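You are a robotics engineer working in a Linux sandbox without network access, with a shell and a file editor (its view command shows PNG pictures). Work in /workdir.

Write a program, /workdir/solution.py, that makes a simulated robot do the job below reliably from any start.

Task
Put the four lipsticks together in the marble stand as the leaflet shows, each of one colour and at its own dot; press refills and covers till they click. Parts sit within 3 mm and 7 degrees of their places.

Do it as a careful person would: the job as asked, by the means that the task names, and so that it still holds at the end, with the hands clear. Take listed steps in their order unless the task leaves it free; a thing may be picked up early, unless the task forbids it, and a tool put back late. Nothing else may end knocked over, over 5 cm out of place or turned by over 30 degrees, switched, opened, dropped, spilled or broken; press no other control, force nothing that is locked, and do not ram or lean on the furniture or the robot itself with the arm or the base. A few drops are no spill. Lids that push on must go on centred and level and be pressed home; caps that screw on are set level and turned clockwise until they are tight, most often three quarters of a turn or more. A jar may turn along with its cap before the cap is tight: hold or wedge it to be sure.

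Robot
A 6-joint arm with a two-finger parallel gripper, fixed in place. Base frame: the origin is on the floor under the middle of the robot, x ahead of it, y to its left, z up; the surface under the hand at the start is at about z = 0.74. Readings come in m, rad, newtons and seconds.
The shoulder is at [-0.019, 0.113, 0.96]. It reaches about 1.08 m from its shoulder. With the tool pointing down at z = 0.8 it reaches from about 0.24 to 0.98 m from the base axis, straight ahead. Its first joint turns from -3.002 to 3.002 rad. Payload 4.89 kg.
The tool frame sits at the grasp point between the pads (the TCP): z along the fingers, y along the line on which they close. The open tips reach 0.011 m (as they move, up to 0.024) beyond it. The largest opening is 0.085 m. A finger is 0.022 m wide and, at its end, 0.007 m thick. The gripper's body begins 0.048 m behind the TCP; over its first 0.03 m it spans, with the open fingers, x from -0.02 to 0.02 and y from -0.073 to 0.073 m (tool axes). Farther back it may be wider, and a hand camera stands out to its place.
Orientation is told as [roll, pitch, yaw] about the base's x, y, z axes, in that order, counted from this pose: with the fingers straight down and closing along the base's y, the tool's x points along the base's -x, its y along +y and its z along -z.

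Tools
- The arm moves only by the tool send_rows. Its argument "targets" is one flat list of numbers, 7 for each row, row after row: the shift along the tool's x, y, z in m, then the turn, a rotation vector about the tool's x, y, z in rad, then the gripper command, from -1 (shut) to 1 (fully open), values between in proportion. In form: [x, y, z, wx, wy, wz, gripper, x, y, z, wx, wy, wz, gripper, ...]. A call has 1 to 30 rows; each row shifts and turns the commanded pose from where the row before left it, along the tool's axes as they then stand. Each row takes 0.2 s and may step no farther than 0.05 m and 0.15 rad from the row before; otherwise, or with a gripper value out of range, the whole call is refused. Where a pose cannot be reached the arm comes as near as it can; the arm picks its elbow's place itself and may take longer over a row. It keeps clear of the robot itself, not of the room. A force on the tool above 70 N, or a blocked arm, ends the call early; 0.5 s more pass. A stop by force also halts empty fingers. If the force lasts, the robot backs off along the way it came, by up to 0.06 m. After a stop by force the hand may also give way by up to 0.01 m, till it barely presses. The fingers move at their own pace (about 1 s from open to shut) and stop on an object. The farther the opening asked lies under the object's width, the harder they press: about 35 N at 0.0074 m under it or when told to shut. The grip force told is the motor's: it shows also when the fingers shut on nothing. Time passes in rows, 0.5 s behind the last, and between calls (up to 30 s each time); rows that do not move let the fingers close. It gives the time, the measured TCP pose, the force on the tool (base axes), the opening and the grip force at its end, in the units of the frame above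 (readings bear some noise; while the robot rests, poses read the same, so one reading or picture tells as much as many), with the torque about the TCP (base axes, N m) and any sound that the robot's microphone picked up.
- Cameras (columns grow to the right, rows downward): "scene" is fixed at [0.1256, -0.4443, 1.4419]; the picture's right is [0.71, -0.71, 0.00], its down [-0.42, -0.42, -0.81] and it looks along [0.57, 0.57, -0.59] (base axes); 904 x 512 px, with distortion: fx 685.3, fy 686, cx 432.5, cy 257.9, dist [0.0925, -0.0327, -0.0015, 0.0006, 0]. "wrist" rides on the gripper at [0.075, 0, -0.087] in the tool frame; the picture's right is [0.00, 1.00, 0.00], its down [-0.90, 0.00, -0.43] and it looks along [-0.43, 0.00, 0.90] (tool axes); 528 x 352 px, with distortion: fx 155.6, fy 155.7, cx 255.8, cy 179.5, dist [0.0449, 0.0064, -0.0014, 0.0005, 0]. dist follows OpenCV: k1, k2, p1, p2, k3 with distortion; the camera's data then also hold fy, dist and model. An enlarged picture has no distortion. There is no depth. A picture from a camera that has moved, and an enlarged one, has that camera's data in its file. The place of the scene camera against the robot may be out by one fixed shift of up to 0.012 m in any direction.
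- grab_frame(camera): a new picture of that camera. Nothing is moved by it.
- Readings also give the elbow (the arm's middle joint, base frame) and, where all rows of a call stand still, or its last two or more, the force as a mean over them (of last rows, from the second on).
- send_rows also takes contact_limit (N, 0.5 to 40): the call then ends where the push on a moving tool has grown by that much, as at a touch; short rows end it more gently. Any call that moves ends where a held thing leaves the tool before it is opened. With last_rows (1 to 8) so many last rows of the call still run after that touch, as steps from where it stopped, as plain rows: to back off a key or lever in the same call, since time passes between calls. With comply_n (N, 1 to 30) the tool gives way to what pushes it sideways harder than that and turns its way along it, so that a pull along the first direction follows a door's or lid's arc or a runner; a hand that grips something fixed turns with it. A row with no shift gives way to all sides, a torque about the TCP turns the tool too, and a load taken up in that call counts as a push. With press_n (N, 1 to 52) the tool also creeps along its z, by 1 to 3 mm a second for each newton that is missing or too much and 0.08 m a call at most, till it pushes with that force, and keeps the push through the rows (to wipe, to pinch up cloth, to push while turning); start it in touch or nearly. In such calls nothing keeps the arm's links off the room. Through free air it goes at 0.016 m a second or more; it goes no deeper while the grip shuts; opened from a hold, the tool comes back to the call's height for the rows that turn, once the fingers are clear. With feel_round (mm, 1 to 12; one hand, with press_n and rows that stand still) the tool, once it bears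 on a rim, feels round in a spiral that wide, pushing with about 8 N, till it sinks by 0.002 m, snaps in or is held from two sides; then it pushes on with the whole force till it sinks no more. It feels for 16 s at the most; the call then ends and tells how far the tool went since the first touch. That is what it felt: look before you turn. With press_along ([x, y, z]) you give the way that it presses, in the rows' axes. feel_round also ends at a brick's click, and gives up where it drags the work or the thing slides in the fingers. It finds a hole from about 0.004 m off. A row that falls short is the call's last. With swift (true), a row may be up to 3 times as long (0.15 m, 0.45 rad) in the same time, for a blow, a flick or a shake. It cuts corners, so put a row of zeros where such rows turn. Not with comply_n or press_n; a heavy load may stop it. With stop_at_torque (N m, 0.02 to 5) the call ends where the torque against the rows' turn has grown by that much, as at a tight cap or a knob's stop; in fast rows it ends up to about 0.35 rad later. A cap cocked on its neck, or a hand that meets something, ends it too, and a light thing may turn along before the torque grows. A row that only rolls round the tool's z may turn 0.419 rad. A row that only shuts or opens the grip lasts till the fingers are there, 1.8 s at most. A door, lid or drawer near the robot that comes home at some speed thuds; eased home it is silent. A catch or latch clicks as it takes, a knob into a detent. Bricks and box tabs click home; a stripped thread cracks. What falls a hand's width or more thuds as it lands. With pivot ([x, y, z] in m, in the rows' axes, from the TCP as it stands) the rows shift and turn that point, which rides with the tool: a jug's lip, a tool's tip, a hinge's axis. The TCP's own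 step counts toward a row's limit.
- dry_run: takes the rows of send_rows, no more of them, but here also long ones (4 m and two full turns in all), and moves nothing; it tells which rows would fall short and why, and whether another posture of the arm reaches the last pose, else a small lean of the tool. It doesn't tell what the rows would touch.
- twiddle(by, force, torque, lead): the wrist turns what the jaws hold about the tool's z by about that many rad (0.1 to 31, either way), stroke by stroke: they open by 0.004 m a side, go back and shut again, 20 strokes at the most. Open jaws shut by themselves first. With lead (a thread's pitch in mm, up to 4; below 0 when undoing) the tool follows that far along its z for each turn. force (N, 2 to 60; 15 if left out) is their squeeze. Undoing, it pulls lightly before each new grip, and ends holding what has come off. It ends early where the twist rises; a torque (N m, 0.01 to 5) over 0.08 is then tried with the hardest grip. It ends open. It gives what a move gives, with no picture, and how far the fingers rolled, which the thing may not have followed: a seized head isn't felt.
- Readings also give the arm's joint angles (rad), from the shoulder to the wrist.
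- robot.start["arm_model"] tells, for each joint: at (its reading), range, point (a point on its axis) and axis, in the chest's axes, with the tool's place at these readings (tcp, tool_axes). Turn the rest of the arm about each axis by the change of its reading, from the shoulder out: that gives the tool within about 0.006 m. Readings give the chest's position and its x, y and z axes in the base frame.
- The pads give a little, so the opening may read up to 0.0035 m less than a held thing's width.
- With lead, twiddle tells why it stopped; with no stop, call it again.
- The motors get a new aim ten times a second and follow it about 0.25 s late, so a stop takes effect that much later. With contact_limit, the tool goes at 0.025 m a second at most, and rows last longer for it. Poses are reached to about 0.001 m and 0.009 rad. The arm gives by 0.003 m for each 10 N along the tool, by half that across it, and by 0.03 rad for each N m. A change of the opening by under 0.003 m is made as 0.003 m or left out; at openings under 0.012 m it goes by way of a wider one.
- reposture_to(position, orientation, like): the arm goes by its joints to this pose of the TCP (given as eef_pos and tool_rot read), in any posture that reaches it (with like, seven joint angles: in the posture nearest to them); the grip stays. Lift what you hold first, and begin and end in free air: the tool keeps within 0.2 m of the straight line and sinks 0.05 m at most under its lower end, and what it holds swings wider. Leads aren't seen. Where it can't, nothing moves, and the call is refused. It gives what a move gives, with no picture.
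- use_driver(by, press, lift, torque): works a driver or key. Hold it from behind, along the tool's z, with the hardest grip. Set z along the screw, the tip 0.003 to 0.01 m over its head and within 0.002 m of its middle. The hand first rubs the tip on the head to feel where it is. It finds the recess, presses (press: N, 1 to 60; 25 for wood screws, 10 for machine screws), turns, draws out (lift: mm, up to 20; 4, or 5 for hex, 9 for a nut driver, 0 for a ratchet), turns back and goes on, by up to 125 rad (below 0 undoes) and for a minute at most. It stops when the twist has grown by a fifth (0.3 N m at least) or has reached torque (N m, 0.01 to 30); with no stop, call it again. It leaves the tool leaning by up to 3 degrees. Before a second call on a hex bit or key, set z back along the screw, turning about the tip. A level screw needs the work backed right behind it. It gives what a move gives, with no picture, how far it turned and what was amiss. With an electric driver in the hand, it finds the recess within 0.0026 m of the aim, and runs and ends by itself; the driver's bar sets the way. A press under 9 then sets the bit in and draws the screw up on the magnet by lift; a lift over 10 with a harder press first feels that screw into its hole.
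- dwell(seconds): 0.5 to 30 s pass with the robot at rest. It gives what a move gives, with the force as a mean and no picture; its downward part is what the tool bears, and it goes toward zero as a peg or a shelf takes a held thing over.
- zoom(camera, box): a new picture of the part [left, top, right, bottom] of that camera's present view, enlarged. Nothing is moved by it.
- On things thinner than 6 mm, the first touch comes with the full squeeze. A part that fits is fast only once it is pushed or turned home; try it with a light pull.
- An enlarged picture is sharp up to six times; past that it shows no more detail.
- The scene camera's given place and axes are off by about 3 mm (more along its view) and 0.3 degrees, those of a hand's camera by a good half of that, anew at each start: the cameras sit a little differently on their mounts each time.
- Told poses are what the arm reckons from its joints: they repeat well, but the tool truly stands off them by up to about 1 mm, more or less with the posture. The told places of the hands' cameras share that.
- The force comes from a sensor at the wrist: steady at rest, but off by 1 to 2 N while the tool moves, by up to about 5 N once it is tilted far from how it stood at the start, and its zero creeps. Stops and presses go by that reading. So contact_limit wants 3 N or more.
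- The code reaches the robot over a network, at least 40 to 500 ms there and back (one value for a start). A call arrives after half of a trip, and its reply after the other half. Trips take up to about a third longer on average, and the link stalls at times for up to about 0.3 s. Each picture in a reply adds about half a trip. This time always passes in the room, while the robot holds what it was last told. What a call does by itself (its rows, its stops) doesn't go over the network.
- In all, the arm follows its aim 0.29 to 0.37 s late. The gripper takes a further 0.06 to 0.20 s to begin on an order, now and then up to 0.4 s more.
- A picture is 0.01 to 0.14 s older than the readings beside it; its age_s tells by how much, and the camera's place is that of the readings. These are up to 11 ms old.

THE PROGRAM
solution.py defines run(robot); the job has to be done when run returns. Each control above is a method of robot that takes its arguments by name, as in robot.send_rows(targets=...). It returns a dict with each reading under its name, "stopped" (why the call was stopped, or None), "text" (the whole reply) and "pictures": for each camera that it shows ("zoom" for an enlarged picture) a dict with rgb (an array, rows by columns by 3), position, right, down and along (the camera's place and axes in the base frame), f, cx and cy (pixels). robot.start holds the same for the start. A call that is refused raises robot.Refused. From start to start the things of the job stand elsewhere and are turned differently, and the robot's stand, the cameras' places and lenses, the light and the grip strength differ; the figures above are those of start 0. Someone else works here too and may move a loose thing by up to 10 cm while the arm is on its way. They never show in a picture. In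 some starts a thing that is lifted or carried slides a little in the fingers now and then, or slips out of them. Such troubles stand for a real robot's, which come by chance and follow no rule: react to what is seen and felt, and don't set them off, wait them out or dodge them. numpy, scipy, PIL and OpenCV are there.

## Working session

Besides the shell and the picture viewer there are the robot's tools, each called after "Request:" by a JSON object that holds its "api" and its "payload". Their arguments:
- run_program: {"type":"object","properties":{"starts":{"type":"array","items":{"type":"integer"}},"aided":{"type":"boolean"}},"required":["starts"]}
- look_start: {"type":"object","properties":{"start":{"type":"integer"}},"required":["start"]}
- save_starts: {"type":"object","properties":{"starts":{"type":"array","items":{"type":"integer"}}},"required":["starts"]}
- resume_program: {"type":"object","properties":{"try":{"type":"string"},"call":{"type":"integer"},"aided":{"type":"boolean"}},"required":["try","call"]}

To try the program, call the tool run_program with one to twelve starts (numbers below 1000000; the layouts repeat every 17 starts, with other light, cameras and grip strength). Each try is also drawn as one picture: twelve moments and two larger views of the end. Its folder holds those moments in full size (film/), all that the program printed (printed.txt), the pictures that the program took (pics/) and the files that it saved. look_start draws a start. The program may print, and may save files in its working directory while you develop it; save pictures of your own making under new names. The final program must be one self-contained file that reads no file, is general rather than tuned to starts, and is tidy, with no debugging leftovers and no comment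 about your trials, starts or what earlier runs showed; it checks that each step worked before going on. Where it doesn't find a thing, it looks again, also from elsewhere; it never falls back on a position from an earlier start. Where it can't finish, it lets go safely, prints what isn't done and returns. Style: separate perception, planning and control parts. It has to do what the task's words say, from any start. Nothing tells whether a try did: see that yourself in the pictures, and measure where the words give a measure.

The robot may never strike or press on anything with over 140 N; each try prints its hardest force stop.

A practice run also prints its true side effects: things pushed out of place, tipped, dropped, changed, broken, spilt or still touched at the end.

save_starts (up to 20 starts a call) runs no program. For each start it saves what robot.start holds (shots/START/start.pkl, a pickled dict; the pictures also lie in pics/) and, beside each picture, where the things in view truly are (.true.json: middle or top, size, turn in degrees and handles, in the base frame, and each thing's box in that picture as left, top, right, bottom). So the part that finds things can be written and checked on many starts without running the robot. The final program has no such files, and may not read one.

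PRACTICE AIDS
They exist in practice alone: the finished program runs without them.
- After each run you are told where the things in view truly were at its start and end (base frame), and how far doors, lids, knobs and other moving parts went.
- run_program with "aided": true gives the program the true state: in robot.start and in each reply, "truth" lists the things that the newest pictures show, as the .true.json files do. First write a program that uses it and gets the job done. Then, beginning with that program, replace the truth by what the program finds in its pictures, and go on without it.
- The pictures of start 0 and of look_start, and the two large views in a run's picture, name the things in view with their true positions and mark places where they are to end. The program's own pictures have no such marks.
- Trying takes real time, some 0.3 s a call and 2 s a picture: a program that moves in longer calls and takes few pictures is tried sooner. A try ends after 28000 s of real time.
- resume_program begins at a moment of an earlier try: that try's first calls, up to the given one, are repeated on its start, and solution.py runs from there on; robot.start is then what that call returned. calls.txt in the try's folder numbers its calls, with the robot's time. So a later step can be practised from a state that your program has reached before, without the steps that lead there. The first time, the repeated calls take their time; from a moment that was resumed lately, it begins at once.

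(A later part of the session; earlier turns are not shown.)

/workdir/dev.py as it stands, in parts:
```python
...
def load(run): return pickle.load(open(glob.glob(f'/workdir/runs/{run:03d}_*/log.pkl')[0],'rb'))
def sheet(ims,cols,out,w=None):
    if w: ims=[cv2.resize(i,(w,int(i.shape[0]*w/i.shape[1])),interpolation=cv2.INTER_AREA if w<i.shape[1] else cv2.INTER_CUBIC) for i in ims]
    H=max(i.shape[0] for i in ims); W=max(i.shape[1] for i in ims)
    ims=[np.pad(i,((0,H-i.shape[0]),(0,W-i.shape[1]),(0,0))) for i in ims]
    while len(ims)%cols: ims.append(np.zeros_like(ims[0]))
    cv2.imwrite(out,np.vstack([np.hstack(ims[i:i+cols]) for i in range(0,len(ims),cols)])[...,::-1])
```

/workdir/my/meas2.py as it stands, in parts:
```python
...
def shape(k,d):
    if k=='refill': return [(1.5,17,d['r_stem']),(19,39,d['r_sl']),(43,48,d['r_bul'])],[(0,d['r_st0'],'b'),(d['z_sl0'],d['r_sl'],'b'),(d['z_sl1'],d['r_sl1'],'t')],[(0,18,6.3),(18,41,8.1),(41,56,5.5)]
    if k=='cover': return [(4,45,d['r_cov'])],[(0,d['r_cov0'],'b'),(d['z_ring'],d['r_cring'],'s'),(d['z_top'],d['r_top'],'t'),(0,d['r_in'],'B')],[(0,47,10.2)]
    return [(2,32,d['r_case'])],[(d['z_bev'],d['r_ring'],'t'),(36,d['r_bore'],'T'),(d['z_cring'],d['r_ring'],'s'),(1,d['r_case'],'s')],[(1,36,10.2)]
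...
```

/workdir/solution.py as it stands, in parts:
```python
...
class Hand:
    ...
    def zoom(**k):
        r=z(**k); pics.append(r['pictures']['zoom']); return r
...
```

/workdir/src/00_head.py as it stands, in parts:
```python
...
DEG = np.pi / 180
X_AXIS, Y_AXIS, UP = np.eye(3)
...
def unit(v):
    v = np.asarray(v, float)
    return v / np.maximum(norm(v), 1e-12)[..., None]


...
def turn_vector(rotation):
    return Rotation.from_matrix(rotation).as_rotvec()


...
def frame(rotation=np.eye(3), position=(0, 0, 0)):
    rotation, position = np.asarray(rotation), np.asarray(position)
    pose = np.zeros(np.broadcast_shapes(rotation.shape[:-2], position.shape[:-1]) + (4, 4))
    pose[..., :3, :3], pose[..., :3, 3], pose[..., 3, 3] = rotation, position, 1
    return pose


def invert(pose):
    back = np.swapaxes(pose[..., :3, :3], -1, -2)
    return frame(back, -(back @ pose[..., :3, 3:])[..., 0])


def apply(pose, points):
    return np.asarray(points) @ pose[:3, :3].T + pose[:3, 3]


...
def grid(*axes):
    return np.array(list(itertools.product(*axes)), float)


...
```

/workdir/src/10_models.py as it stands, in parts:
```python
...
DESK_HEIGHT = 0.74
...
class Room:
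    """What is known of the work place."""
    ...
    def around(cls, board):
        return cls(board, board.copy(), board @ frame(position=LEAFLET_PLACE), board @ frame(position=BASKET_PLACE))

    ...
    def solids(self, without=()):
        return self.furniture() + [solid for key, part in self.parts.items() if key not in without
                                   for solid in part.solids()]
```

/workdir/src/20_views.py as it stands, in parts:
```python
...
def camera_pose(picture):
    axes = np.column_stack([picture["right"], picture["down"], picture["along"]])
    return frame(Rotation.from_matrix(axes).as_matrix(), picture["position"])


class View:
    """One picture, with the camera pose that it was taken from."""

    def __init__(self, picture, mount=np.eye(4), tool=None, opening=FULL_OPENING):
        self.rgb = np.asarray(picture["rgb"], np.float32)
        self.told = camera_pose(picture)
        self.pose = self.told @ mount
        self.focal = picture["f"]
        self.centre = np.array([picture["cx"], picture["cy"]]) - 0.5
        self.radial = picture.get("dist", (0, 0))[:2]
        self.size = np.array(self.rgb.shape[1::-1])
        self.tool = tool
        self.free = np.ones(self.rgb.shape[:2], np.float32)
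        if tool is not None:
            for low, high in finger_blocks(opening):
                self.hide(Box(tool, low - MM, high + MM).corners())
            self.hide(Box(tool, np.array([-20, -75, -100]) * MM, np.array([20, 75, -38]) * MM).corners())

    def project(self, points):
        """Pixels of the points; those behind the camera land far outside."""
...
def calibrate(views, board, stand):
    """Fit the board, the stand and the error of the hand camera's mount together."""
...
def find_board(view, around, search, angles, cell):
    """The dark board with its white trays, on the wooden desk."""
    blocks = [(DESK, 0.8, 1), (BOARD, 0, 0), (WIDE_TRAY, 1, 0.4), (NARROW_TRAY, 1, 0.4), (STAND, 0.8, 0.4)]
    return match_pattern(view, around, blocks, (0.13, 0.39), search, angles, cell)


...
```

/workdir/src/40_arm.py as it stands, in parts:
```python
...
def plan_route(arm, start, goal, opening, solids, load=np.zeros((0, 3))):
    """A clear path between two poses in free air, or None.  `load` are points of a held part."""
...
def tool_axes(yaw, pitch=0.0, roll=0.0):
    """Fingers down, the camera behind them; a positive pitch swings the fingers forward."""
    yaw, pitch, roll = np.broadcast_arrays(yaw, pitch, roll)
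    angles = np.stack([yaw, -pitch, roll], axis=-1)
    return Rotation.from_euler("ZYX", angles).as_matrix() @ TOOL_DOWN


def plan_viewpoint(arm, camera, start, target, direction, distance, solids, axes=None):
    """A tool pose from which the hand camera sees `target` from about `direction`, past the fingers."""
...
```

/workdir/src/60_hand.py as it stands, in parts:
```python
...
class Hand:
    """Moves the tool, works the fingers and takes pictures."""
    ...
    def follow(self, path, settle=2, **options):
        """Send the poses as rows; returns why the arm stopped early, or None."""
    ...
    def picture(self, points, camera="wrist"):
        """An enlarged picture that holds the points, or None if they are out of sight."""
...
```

```bash
cd /workdir && cat src/40_arm.py src/60_hand.py exp/e3.py dev.py py
```

```text
# ======================================================================== planning

class Kinematics:
    """Forward and inverse kinematics, for many poses at once."""

    def __init__(self, shoulder):
        self.shoulder = np.asarray(shoulder, float)

    def links(self, joints):
        """Elbow, first and second wrist points, and the tool's pose."""
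        pan, lift, elbow, pitch, swing, spin = (q[..., None] for q in np.moveaxis(joints, -1, 0))
        out, side = heading(pan[..., 0]), heading(pan[..., 0] + np.pi / 2)
        knee = self.shoulder + UPPER_ARM * (np.sin(lift) * out + np.cos(lift) * UP)
        first = knee + FOREARM * (np.sin(lift + elbow) * out + np.cos(lift + elbow) * UP)
        link = np.cos(pitch - lift - elbow) * out + np.sin(pitch - lift - elbow) * UP
        z = np.cos(swing) * side + np.sin(swing) * np.cross(side, link)
        x = -np.cos(spin) * link - np.sin(spin) * np.cross(z, link)
        second = first + WRIST_OFFSET * side
        tool = frame(np.stack([x, np.cross(z, x), z], axis=-1), second + WRIST_LINK * link + HAND_LENGTH * z)
        return knee, first, second, tool

    def forward(self, joints):
        return self.links(joints)[3]

    def inverse(self, poses):
        """Joint angles, and whether they reach the pose within their ranges."""
        x, z = poses[..., :3, 0], poses[..., :3, 2]
        wrist = poses[..., :3, 3] - HAND_LENGTH * z - self.shoulder
        radius = np.maximum(norm(wrist[..., :2]), WRIST_OFFSET)
        pan = np.arctan2(wrist[..., 1], wrist[..., 0]) - np.arcsin(WRIST_OFFSET / radius)
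        out, side = heading(pan), heading(pan + np.pi / 2)
        link = unit(np.cross(z, side))
        far, high = dot(wrist - WRIST_LINK * link, out), (wrist - WRIST_LINK * link)[..., 2]
        bend = (far ** 2 + high ** 2 - UPPER_ARM ** 2 - FOREARM ** 2) / (2 * UPPER_ARM * FOREARM)
        elbow = np.arccos(np.clip(bend, -1, 1))
        lift = np.arctan2(far, high) - np.arctan2(FOREARM * np.sin(elbow), UPPER_ARM + FOREARM * np.cos(elbow))
        joints = np.stack([pan, lift, elbow, np.arctan2(link[..., 2], dot(link, out)) + lift + elbow,
                           np.arccos(np.clip(dot(z, side), -1, 1)),
                           np.arctan2(-dot(x, np.cross(z, link)), -dot(x, link))], axis=-1)
        return joints, np.all((joints > JOINT_LOW) & (joints < JOINT_HIGH), axis=-1) & (radius > 0.25)

    def clearance(self, poses, opening, solids):
        """Room round the arm and the hand behind its fingers, at each pose; negative where out of reach."""
        joints, reached = self.inverse(poses)
        knee, first, second, _ = self.links(joints)
        centres, radii = hand_balls(opening)
        hand = apply_each(poses, centres)
        link = unit(poses[:, :3, 3] - HAND_LENGTH * poses[:, :3, 2] - second)
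        forearm = np.stack([knee + (first - knee) * k for k in np.linspace(0, 1.02, 9)], axis=1)
        wrist = np.stack([first + (second - first) * k for k in (-0.2, 0.5, 1)]
                         + [second + link * k for k in (-0.03, 0.05)], axis=1)
        room = np.minimum((distance_to(solids, hand) - radii).min(axis=1),
                          distance_to(solids, np.hstack([forearm, wrist])).min(axis=1) - 0.065)
        own = (norm(hand[:, :, None] - forearm[:, None]).min(axis=2) - radii - 0.055).min(axis=1)
        return np.where(reached, np.minimum(room, own), -1.0)


def finger_points(opening, step=5 * MM):
    return np.vstack([surface_points(low, high, step) for low, high in finger_blocks(opening)])


def stepped(curve, stride=0.045):
    """Poses along curve(0..1), close enough together to be rows."""
    count = 1
    while True:
        poses = curve(np.linspace(0, 1, count + 1))
        steps = invert(poses[:-1]) @ poses[1:]
        excess = max(norm(steps[:, :3, 3]).max() / stride, norm(turn_vector(steps[:, :3, :3])).max() / 0.14)
        if excess <= 1 or count > 300:
            return poses[1:]
        count = max(count + 1, int(count * excess))


def straight(start, goal, stride=0.045):
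    spin, shift = turn_vector(start[:3, :3].T @ goal[:3, :3]), goal[:3, 3] - start[:3, 3]
    return stepped(lambda t: frame(start[:3, :3] @ turn(t[:, None] * spin), start[:3, 3] + t[:, None] * shift), stride)


def plan_route(arm, start, goal, opening, solids, load=np.zeros((0, 3))):
    """A clear path between two poses in free air, or None.  `load` are points of a held part."""
    points = np.vstack([finger_points(opening, 12 * MM), load])

    def room_along(path):
        return np.minimum(arm.clearance(path, opening, solids), distance_to(solids, apply_each(path, points)).min(axis=1))

    def swing(a, b, stride):
        first, last = arm.inverse(a)[0], arm.inverse(b)[0]
        return stepped(lambda t: arm.forward(first + t[:, None] * (last - first)), stride)

    def raised(pose, rise, draw):
        inward = unit((arm.shoulder - pose[:3, 3]) * (1, 1, 0))
        return shifted(pose, UP * rise + inward * draw)

    ends = room_along(np.array([start, goal]))
    detours = [(0, 0), (0.03, 0), (0.03, 0.04), (0.07, 0.02), (0.06, 0.10), (0.13, 0.05), (0.12, 0.18), (0.22, 0.15)]
    for margin in (20 * MM, 8 * MM):
        for leave, arrive in sorted(itertools.product(detours, detours), key=np.sum):
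            stops = [start, raised(start, *leave), raised(goal, *arrive), goal]
            if not arm.inverse(np.array(stops[1:]))[1].all():
                continue
            fine = np.vstack([swing(a, b, 0.02) for a, b in zip(stops, stops[1:])])
            needed = np.minimum(margin, np.minimum(ends[0] - MM + 0.2 * norm(fine[:, :3, 3] - start[:3, 3]),
                                                   ends[1] - MM + 0.2 * norm(fine[:, :3, 3] - goal[:3, 3])))
            if np.all(room_along(fine) >= needed):
                return np.vstack([swing(a, b, 0.045) for a, b in zip(stops, stops[1:]) if a is not b])
    return None


def tool_axes(yaw, pitch=0.0, roll=0.0):
    """Fingers down, the camera behind them; a positive pitch swings the fingers forward."""
    yaw, pitch, roll = np.broadcast_arrays(yaw, pitch, roll)
    angles = np.stack([yaw, -pitch, roll], axis=-1)
    return Rotation.from_euler("ZYX", angles).as_matrix() @ TOOL_DOWN


def plan_viewpoint(arm, camera, start, target, direction, distance, solids, axes=None):
    """A tool pose from which the hand camera sees `target` from about `direction`, past the fingers."""
    bearing = np.arctan2(*(target - arm.shoulder)[1::-1])
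    yaw, pitch, roll = grid(np.arange(-90, 91, 15), np.arange(-20, 51, 10), (-20, 0, 20)).T * DEG
    rotations = tool_axes(bearing + yaw, pitch, roll)
    sights = unit(unit(direction) + grid(*[np.linspace(-0.9, 0.9, 13)] * 2, [0]))
    local = np.einsum("sj,rjk->rsk", sights, rotations @ camera[:3, :3])
    above, aside = np.arctan2(-local[..., 1], local[..., 2]), np.arctan2(local[..., 0], local[..., 2])
    rotation, sight = np.nonzero((above > 8 * DEG) & (above < 30 * DEG) & (np.abs(aside) < 22 * DEG))
    poses = frame(rotations[rotation], target - distance * sights[sight] - rotations[rotation] @ camera[:3, 3])
    joints, reached = arm.inverse(poses)
    cost = (4 * angle_between(sights[sight], direction) + np.abs(above[rotation, sight] - 20 * DEG)
            + 0.5 * np.abs(aside[rotation, sight]) + 0.5 * np.abs(roll[rotation]))
    if axes is None:
        cost += 0.3 * np.abs(yaw[rotation]) + 0.1 * norm(joints - arm.inverse(start)[0])
    else:
        cost += 2 * norm(turn_vector(axes.T @ rotations))[rotation]
    order = [k for k in np.argsort(cost) if reached[k] and joints[k, 2] > 0.4]
    tips = finger_points(FULL_OPENING, 20 * MM)
    for first in range(0, len(order), 100):
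        batch = poses[order[first:first + 100]]
        room = np.minimum(arm.clearance(batch, FULL_OPENING, solids), distance_to(solids, apply_each(batch, tips)).min(axis=1))
        if (room > 25 * MM).any():
            return batch[np.argmax(room > 25 * MM)]
    return None


# ========================================================================= control

class Setback(Exception):
    """A step did not go as planned; the task looks again and has another go."""


class Hand:
    """Moves the tool, works the fingers and takes pictures."""

    def __init__(self, robot):
        self.robot = robot
        self.arm = Kinematics(np.add(robot.start["chest position"], robot.start["arm_model"]["point"][0]))
        self.note(robot.start)
        self.aim = self.opening
        self.told_camera = invert(self.pose) @ camera_pose(robot.start["pictures"]["wrist"])
        self.mount = np.eye(4)

    @property
    def camera(self):
        """The hand camera's pose in the tool frame."""
        return self.told_camera @ self.mount

    def note(self, reply):
        self.reply = reply
        self.pose = frame(Rotation.from_euler("xyz", reply["tool_rot"]).as_matrix() @ TOOL_DOWN, reply["eef_pos"])
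        self.opening = reply["gripper_width"]
        self.force = np.array(reply.get("mean force", reply["wrist_force"]))

    def follow(self, path, settle=2, **options):
        """Send the poses as rows; returns why the arm stopped early, or None."""
        poses = np.array([self.pose, *path] + [path[-1]] * settle)
        steps = invert(poses[:-1]) @ poses[1:]
        command = np.full(len(steps), np.clip(2 * self.aim / FULL_OPENING - 1, -1, 1))
        rows = np.column_stack([steps[:, :3, 3], turn_vector(steps[:, :3, :3]), command])
        for first in range(0, len(rows), 30):
            self.note(self.robot.send_rows(targets=rows[first:first + 30].ravel().tolist(), **options))
            if self.reply["stopped"]:
                return self.reply["stopped"]
        return None

    def move(self, goal, stride=0.045, **options):
        return self.follow(straight(self.pose, goal, stride), **options)

    def set_fingers(self, opening):
        self.aim = opening
        self.follow([self.pose], settle=0)

    def picture(self, points, camera="wrist"):
        """An enlarged picture that holds the points, or None if they are out of sight."""
        lens = View(self.robot.start["pictures"][camera])
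        if camera == "wrist":
            lens.pose = self.pose @ self.camera
        pixels = np.clip(lens.project(points), 0, lens.size)
        low, high = pixels.min(axis=0), pixels.max(axis=0)
        if np.any(high - low < 1):
            return None
        half = lens.size / 2 * max(((high - low) / lens.size).max(), 1 / 6)
        middle = np.clip((low + high) / 2, half, lens.size - half)
        box = np.round(np.concatenate([middle - half, middle + half])).astype(int).tolist()
        picture = self.robot.zoom(camera=camera, box=box)["pictures"]["zoom"]
        if camera != "wrist":
            return View(picture)
        self.pose = camera_pose(picture) @ invert(self.told_camera)
        return View(picture, self.mount, self.pose, self.opening)

import pickle,time
def run(robot):
    hand=Hand(robot); log={'start':robot.start,'views':[]}
    z=robot.zoom
    pics=[]
    def zoom(**k):
        r=z(**k); pics.append(r['pictures']['zoom']); return r
    class R:
        def __getattr__(s,n): return zoom if n=='zoom' else getattr(robot,n)
    hand.robot=R()
    def shoot(pts,tag):
        v=hand.picture(pts)
        if v is not None: log['views'].append(dict(pic=pics[-1],tool=hand.pose.copy(),opening=hand.opening,tag=tag))
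        return v
    v=View(robot.start['pictures']['scene'])
    T,sc=find_board(v,frame(position=(0.2,0,DESK_HEIGHT)),0.85,np.arange(-180,180,5)*DEG,0.012)
    T,sc=find_board(v,T,0.03,np.arange(-5,5.1,1)*DEG,0.004)
    room=Room.around(T)
    def visit(x,d,dist,axes=None):
        t=time.time()
        B=room.board
        g=plan_viewpoint(hand.arm,hand.camera,hand.pose,apply(B,x),B[:3,:3]@unit(d),dist,room.solids(),None if axes is None else B[:3,:3]@axes)
        p=plan_route(hand.arm,hand.pose,g,hand.opening,room.solids()); t=time.time()-t
        st=hand.follow(p)
        e=invert(g)@hand.pose
        print('visit',np.round(apply(invert(B),(g@hand.camera)[:3,3]),2),len(p),st,round(t,1),np.round(e[:3,3]*1e3,1),np.round(turn_vector(e[:3,:3])*1e3))
    def area(x,y,hx,hy): return apply(room.board,grid((x-hx,x+hx),(y-hy,y+hy),(0,0.03)))
    visit((-0.04,0,0),-UP,0.38)
    v=shoot(area(0,0,.15,.42),'wide')
    T,sc=find_board(v,room.board,0.04,np.arange(-4,4.1,.5)*DEG,0.003); room=Room.around(T); print('board',T[:3,3],sc)
    views=[]
    stand=area(0,0,.05,.16)
    views.append(shoot(stand,'cal'))
    for d,dist,axes in (((1.2,0,-1),.22,tool_axes(0,45*DEG)),((0,.4,-1),.22,tool_axes(70*DEG)),((0,-.4,-1),.22,tool_axes(-70*DEG))):
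        visit((0,0,.034),d,dist,axes); views.append(shoot(stand,'cal'))
    room.board,room.stand,hand.mount,share=calibrate(views,room.board,room.board.copy())
    print('cal',room.board[:3,3],room.stand[:3,3],hand.mount[:3,3]*1e3,turn_vector(hand.mount[:3,:3])*1e3,share)
    for y in (-.36,-.12,.12,.36):
        visit((-0.04,y,0),-UP,0.36)
        for dy in (-.14,.14):
            for x in (-.14,.08): shoot(area(x,y+dy,.11,.14),'survey')
        if abs(y)<.2: shoot(area(.25,y,.2,.3),'leaflet')
        if y>0: shoot(area(0,.55,.2,.15),'basket')
    log.update(board=room.board,stand=room.stand,mount=hand.mount,told=hand.told_camera)
    if 'truth' in robot.start:
        for t in robot.grab_frame(camera='wrist').get('truth',[]):
            if 'basket' in t['name'] or 'leaflet' in t['name']: print(t)
    for w in (0.05,0.021):
        hand.set_fingers(w); hand.follow([hand.pose])
        shoot(apply(hand.pose,grid((-.012,.012),(-w/2-.01,w/2+.01),(-.015,.025))),'pads')
    pickle.dump(log,open('log.pkl','wb'))
import pickle, numpy as np, cv2, glob
def load(run): return pickle.load(open(glob.glob(f'/workdir/runs/{run:03d}_*/log.pkl')[0],'rb'))
def sheet(ims,cols,out,w=None):
    if w: ims=[cv2.resize(i,(w,int(i.shape[0]*w/i.shape[1])),interpolation=cv2.INTER_AREA if w<i.shape[1] else cv2.INTER_CUBIC) for i in ims]
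    H=max(i.shape[0] for i in ims); W=max(i.shape[1] for i in ims)
    ims=[np.pad(i,((0,H-i.shape[0]),(0,W-i.shape[1]),(0,0))) for i in ims]
    while len(ims)%cols: ims.append(np.zeros_like(ims[0]))
    cv2.imwrite(out,np.vstack([np.hstack(ims[i:i+cols]) for i in range(0,len(ims),cols)])[...,::-1])
#!/bin/bash
cd /workdir; PYTHONPATH=$PYTHONPATH:/workdir exec python3 "$@"
```

```bash
cd /workdir && grep zoom runs/006_start2/calls.txt | head -40; cat > my/z.py <<'E'
from dev import *
import sys
exec(open('src/00_head.py').read()+open('src/10_models.py').read()+open('src/20_views.py').read())
L=load(6)
w=L['start']['pictures']['wrist']; print({k:v for k,v in w.items() if k!='rgb'})
for v in L['views']:
    p=v['pic']; 
    T=invert(v['tool']@L['told'])@camera_pose(p)
    f,cx,cy=p['f'],p['cx'],p['cy']; H,W=p['rgb'].shape[:2]
    und=[w['cx']-cx*w['f']/f, w['cy']-cy*w['f']/f, w['cx']+(W-cx)*w['f']/f, w['cy']+(H-cy)*w['f']/f]
    print(v['tag'],W,H,round(f,1),round(cx,1),round(cy,1),np.round(und,1),np.round(turn_vector(T[:3,:3]),3))
E
./py my/z.py
```

```text
2 4.1 s zoom
3 4.6 s zoom
5 8.0 s zoom
7 12.0 s zoom
9 17.3 s zoom
11 21.3 s zoom
12 21.6 s zoom
13 21.8 s zoom
14 22.1 s zoom
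16 25.3 s zoom
17 25.6 s zoom
18 25.9 s zoom
19 26.1 s zoom
20 26.4 s zoom
22 29.4 s zoom
23 29.7 s zoom
24 29.9 s zoom
25 30.2 s zoom
26 30.4 s zoom
27 30.7 s zoom
29 36.0 s zoom
30 36.2 s zoom
31 36.5 s zoom
32 36.8 s zoom
33 37.0 s zoom
37 40.5 s zoom
40 43.6 s zoom
{'position': array([0.4624, 0.2106, 1.1581]), 'right': array([-0.    ,  1.    , -0.0012]), 'down': array([9.031e-01, 6.000e-04, 4.295e-01]), 'along': array([ 0.4295, -0.001 , -0.9031]), 'f': 155.6, 'cx': 255.8, 'cy': 179.5, 'fy': 155.7, 'dist': array([ 0.0449,  0.0064, -0.0014,  0.0005,  0.    ]), 'model': 'radial', 'age_s': 0.033}
wide 528 354 195.7 296.4 211.1 [ 20.1  11.7 439.9 293.1] [-0.  0. -0.]
cal 528 354 417.2 315.4 356.1 [138.2  46.7 335.1 178.7] [-0. -0. -0.]
cal 528 354 277.0 255.5 282.8 [112.3  20.6 408.9 219.5] [ 0. -0.  0.]
cal 528 354 264.2 284.3 286.4 [ 88.4  10.8 399.3 219.3] [ 0. -0. -0.]
cal 528 354 266.9 261.0 289.3 [103.6  10.8 411.5 217.2] [-0. -0. -0.]
survey 528 354 414.8 490.2 448.5 [ 71.9  11.3 270.  144.1] [-0. -0.  0.]
survey 528 354 577.1 516.8 152.9 [116.5 138.3 258.8 233.7] [-0.  0. -0.]
survey 528 354 417.5 33.5 451.4 [243.3  11.3 440.1 143.2] [-0.  0. -0.]
survey 528 354 576.6 12.1 145.7 [252.5 140.2 395.  235.7] [0. 0. 0.]
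survey 528 354 406.5 390.3 440.7 [106.4  10.8 308.5 146.3] [ 0.  0. -0.]
survey 528 354 376.5 446.2 239.7 [ 71.4  80.4 289.6 226.7] [0. 0. 0.]
survey 528 354 323.6 84.9 340.5 [215.   15.8 468.9 186. ] [ 0. -0.  0.]
survey 528 354 449.8 151.1 116.1 [203.5 139.3 386.2 261.8] [0. 0. 0.]
leaflet 528 354 263.3 323.2 101.0 [ 64.8 119.8 376.8 329. ] [ 0. -0.  0.]
survey 528 354 337.0 473.3 364.0 [ 37.3  11.4 281.1 174.9] [-0.  0.  0.]
survey 528 354 459.3 491.4 281.9 [ 89.3  84.  268.2 203.9] [-0. -0. -0.]
survey 528 354 358.0 15.2 387.2 [249.2  11.2 478.7 165.1] [0. 0. 0.]
survey 528 354 519.1 62.4 229.2 [237.1 110.8 395.4 216.9] [-0. -0. -0.]
leaflet 528 354 292.9 290.6 132.9 [101.4 108.9 381.9 297. ] [-0. -0. -0.]
basket 528 354 252.7 131.2 265.1 [175.   16.3 500.1 234.2] [-0.  0. -0.]
survey 528 354 283.6 80.4 306.0 [211.7  11.6 501.4 205.8] [-0. -0.  0.]
survey 528 354 279.5 86.7 301.3 [207.5  11.8 501.5 208.8] [-0.  0. -0.]
survey 528 354 448.5 195.0 175.2 [188.1 118.7 371.3 241.5] [-0.  0. -0.]
survey 528 354 319.9 324.0 336.1 [ 98.2  16.  355.  188.2] [ 0.  0. -0.]
basket 528 354 273.6 300.4 255.3 [ 85.   34.3 385.2 235.6] [-0. -0. -0.]
pads 528 354 695.1 278.5 -2.2 [193.5 180.  311.7 259.2] [-0.  0. -0.]
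pads 528 354 882.6 282.6 -48.4 [206.  188.  299.1 250.4] [-0.  0. -0.]
```

```bash
cd /workdir && python3 - <<'E'
s=open('src/60_hand.py').read()
i=s.index('    def picture(self')
s=s[:i]+'''    def picture(self, points, zoom=6.0):
        """The hand camera's view of the points, pieced together from as many enlarged pictures as it takes."""
        lens = View(self.robot.start["pictures"]["wrist"])
        lens.pose = self.pose @ self.camera
        pixels = np.clip(lens.project(points), 0, lens.size)
        low, high = pixels.min(axis=0), pixels.max(axis=0)
        half = lens.size / zoom / 2
        counts = np.maximum(np.ceil((high - low - 0.2 * half) / (1.8 * half)), 1).astype(int)
        middles = (low + high) / 2 + (grid(*map(range, counts)) - (counts - 1) / 2) * 1.8 * half
        tiles = []
        for middle in np.clip(middles, half, lens.size - half):
            box = np.round(np.concatenate([middle - half, middle + half])).astype(int).tolist()
            tiles.append(self.robot.zoom(camera="wrist", box=box)["pictures"]["zoom"])
        self.pose = camera_pose(tiles[0]) @ invert(self.told_camera)
        return View(mosaic(tiles), self.mount, self.pose, self.opening)
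'''
open('src/60_hand.py','w').write(s)
s=open('src/20_views.py').read()
s=s.replace('''class View:
''','''def mosaic(tiles):
    """One picture out of enlarged pictures that were taken from the same place."""
    if len(tiles) == 1:
        return tiles[0]
    focal = min(tile["f"] for tile in tiles)
    lows = [-np.array([tile["cx"], tile["cy"]]) * focal / tile["f"] for tile in tiles]
    highs = [low + np.array(tile["rgb"].shape[1::-1]) * focal / tile["f"] for low, tile in zip(lows, tiles)]
    origin = np.floor(np.min(lows, axis=0))
    size = tuple(int(n) for n in np.max(highs, axis=0) - origin)
    total, cover = np.zeros(size[::-1] + (3,), np.float32), np.zeros(size[::-1], np.float32)
    for tile, low in zip(tiles, lows):
        scale = focal / tile["f"]
        warp = np.column_stack([np.eye(2) * scale, low - origin + (scale - 1) / 2])
        inside = cv2.warpAffine(np.pad(np.ones(np.subtract(tile["rgb"].shape[:2], 4), np.float32), 2), warp, size)
        total += inside[..., None] * cv2.warpAffine(np.float32(tile["rgb"]), warp, size, flags=cv2.INTER_CUBIC)
        cover += inside
    return dict(tiles[0], rgb=np.clip(total / np.maximum(cover, 1e-3)[..., None], 0, 255), covered=cover > 0.5,
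                f=focal, cx=-origin[0], cy=-origin[1])


class View:
''')
s=s.replace('''        self.free = np.ones(self.rgb.shape[:2], np.float32)
''','''        self.free = np.float32(picture.get("covered", np.ones(self.rgb.shape[:2])))
''')
open('src/20_views.py','w').write(s)
E
cat > exp/e4.py <<'E'

import pickle,time
def pack(v,tag):
    return dict(pic=dict(rgb=np.uint8(np.round(v.rgb)),covered=v.free>0.5,f=v.focal,cx=v.centre[0]+.5,cy=v.centre[1]+.5,position=v.told[:3,3],right=v.told[:3,0],down=v.told[:3,1],along=v.told[:3,2]),tool=v.tool,tag=tag)
def run(robot):
    hand=Hand(robot); log={'start':robot.start,'views':[]}
    def shoot(pts,tag,zoom):
        v=hand.picture(pts,zoom); log['views'].append(pack(v,tag)); return v
    v=View(robot.start['pictures']['scene'])
    T,sc=find_board(v,frame(position=(0.2,0,DESK_HEIGHT)),0.85,np.arange(-180,180,5)*DEG,0.012)
    T,sc=find_board(v,T,0.03,np.arange(-5,5.1,1)*DEG,0.004)
    room=Room.around(T)
    def visit(x,d,dist,axes=None):
        B=room.board
        g=plan_viewpoint(hand.arm,hand.camera,hand.pose,apply(B,x),B[:3,:3]@unit(d),dist,room.solids(),None if axes is None else B[:3,:3]@axes)
        p=plan_route(hand.arm,hand.pose,g,hand.opening,room.solids())
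        st=hand.follow(p)
        if st: print('stopped',st)
    def area(x,y,hx,hy): return apply(room.board,grid((x-hx,x,x+hx),(y-hy,y,y+hy),(0,0.03)))
    visit((-0.04,0,0),-UP,0.38,tool_axes(0,15*DEG))
    v=shoot(area(0,0,.15,.42),'wide',1.3)
    T,sc=find_board(v,room.board,0.04,np.arange(-4,4.1,.5)*DEG,0.003); room=Room.around(T)
    views=[]
    stand=area(0,0,.05,.16)
    views.append(shoot(stand,'cal',4))
    for d,dist,axes in (((1.2,0,-1),.22,tool_axes(0,45*DEG)),((0,.4,-1),.22,tool_axes(70*DEG)),((0,-.4,-1),.22,tool_axes(-70*DEG))):
        visit((0,0,.034),d,dist,axes); views.append(shoot(stand,'cal',3))
    room.board,room.stand,hand.mount,share=calibrate(views,room.board,room.board.copy())
    print('cal',room.board[:3,3].round(4),(hand.mount[:3,3]*1e3).round(1),round(share,3))
    for k,y in enumerate((-.36,-.18,0,.18,.36)):
        if k%2: visit((0.0,y,0),-UP,0.36,tool_axes(0,0))
        else: visit((-0.04,y,0),(0.7,0,-1),0.36,tool_axes(0,30*DEG))
        lo,hi=max(y-.33,-.55),min(y+.33,.55)
        shoot(area(-0.02,(lo+hi)/2,.24,(hi-lo)/2),'survey',3)
    log.update(board=room.board,stand=room.stand,mount=hand.mount,told=hand.told_camera)
    pickle.dump(log,open('log.pkl','wb'))
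E
cat src/00_head.py src/10_models.py src/20_views.py src/40_arm.py src/60_hand.py exp/e4.py > solution.py; df -h /workdir | tail -1
```

```text
/dev/vda        252G  1.6G   80G   2% /
```

Request:
{"api": "run_program", "payload": {"starts": [1]}}

```text
start 1: the program ran to its end; ended at 37 s after 59 calls; force stops 0; side effects: none; picture: runs/007_start1/film.png
truly, at the start (base frame, m): lipstick case middle [0.589, 0.395, 0.766], turned 129.0 degrees; lipstick case middle [0.574, 0.705, 0.758], turned 130.0 degrees; lipstick case middle [0.566, 0.242, 0.75], turned 88.0 degrees; lipstick case middle [0.63, 0.571, 0.769], turned -90.0 degrees; lipstick refill middle [0.678, 0.753, 0.749], turned -90.0 degrees; lipstick cover middle [0.772, 0.022, 0.757], turned -31.0 degrees; lipstick refill middle [0.79, 0.526, 0.748], turned -18.0 degrees; lipstick cover middle [0.711, 0.038, 0.758], turned -170.0 degrees; lipstick refill middle [0.792, 0.579, 0.749], turned 108.0 degrees; lipstick cover middle [0.624, -0.014, 0.759], turned 93.0 degrees; lipstick refill middle [0.798, 0.341, 0.748], turned 62.0 degrees; lipstick cover middle [0.778, 0.076, 0.75], turned -91.0 degrees; lipstick stand middle [0.672, 0.315, 0.761], turned -90.0 degrees; lipstick work board middle [0.675, 0.315, 0.75], turned -90.0 degrees
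truly, at the end (base frame, m): lipstick case middle [0.589, 0.395, 0.766], turned 129.0 degrees; lipstick case middle [0.574, 0.705, 0.758], turned 130.0 degrees; lipstick case middle [0.566, 0.242, 0.75], turned 88.0 degrees; lipstick case middle [0.63, 0.571, 0.769], turned -90.0 degrees; lipstick refill middle [0.678, 0.753, 0.749], turned -90.0 degrees; lipstick cover middle [0.772, 0.022, 0.757], turned -31.0 degrees; lipstick refill middle [0.79, 0.526, 0.748], turned -18.0 degrees; lipstick cover middle [0.711, 0.038, 0.758], turned -170.0 degrees; lipstick refill middle [0.792, 0.579, 0.749], turned 108.0 degrees; lipstick cover middle [0.624, -0.014, 0.759], turned 93.0 degrees; lipstick refill middle [0.798, 0.341, 0.748], turned 62.0 degrees; lipstick cover middle [0.778, 0.076, 0.75], turned -91.0 degrees; pink pyjama shorts middle [0.671, 0.884, 0.781], its own corners (two of the hem, then the upper outer ends) [[0.627, 0.899, 0.745], [0.635, 0.788, 0.746], [0.748, 0.784, 0.745], [0.77, 0.913, 0.747]], the middle of its top edge [0.699, 0.818, 0.745], 17% lying open; washing basket middle [0.675, 0.864, 0.78], turned -90.0 degrees; lipstick work board middle [0.675, 0.315, 0.75], turned -90.0 degrees
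cal [0.676  0.3154 0.7399] [-0.5 -0.6 -2.3] 0.994
```

```bash
cd /workdir && cat > my/s.py <<'E'
from dev import *
import sys
L=load(int(sys.argv[1]))
vs=[v['pic'] for v in L['views'] if v['tag']=='survey']
print([(v['rgb'].shape,round(v['f'])) for v in vs])
sheet([np.uint8(v['rgb']*(0.5+0.5*v['covered'][...,None])) for v in vs],2,'my/a.png',900)
E
./py my/s.py 7
```

```text
[((605, 1497, 3), 478), ((625, 1494, 3), 476), ((605, 1497, 3), 477), ((633, 1494, 3), 476), ((605, 1389, 3), 474)]
```

View /workdir/my/a.png

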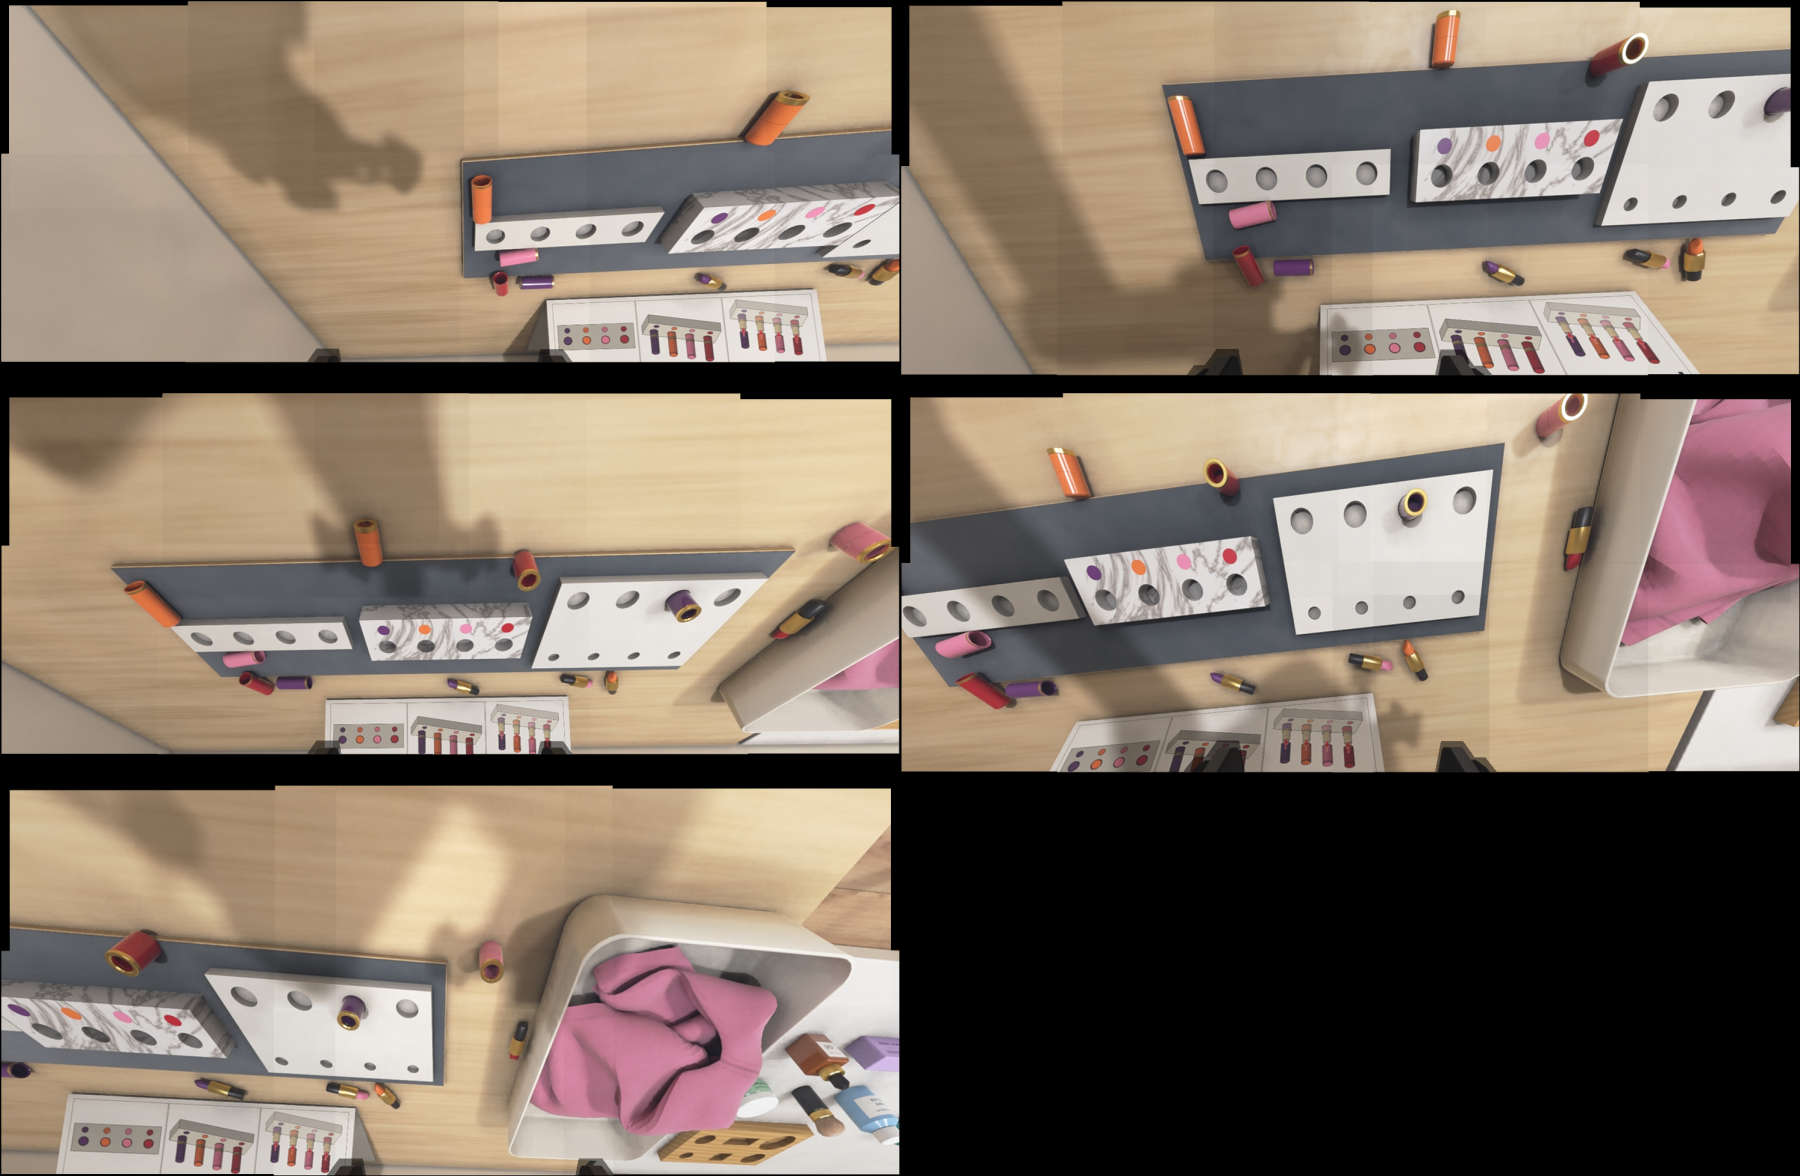

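```bash
cd /workdir && python3 - <<'E'
s=open('src/20_views.py').read()
s=s.replace('''        total += inside[..., None] * cv2.warpAffine(np.float32(tile["rgb"]), warp, size, flags=cv2.INTER_CUBIC)
        cover += inside
''','''        rgb = cv2.warpAffine(np.float32(tile["rgb"]), warp, size, flags=cv2.INTER_CUBIC)
        shared = (inside > 0.99) & (cover > 0.99)
        if shared.sum() > 200:
            rgb *= np.median((total[shared] / cover[shared, None] + 1) / (rgb[shared] + 1), axis=0)
        total += inside[..., None] * rgb
        cover += inside
''')
open('src/20_views.py','w').write(s)
s=open('exp/e4.py').read()
s=s.replace('''        v=hand.picture(pts,zoom); log['views'].append(pack(v,tag)); return v''','''        v=hand.picture(pts,zoom); log['views'].append(dict(tiles=TILES[-1],tool=v.tool,tag=tag)); return v''')
s=s.replace('''def run(robot):''','''TILES=[]
_mosaic=mosaic
def mosaic(tiles):
    TILES.append(tiles); return _mosaic(tiles)
def run(robot):''')
s=s.replace('''    log.update(''','''        if k==2: shoot(area(.25,0,.12,.25),'leaflet',2)
    log.update(''')
open('exp/e4.py','w').write(s)
E
cat src/00_head.py src/10_models.py src/20_views.py src/40_arm.py src/60_hand.py exp/e4.py > solution.py
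```

```text
(no output)
```

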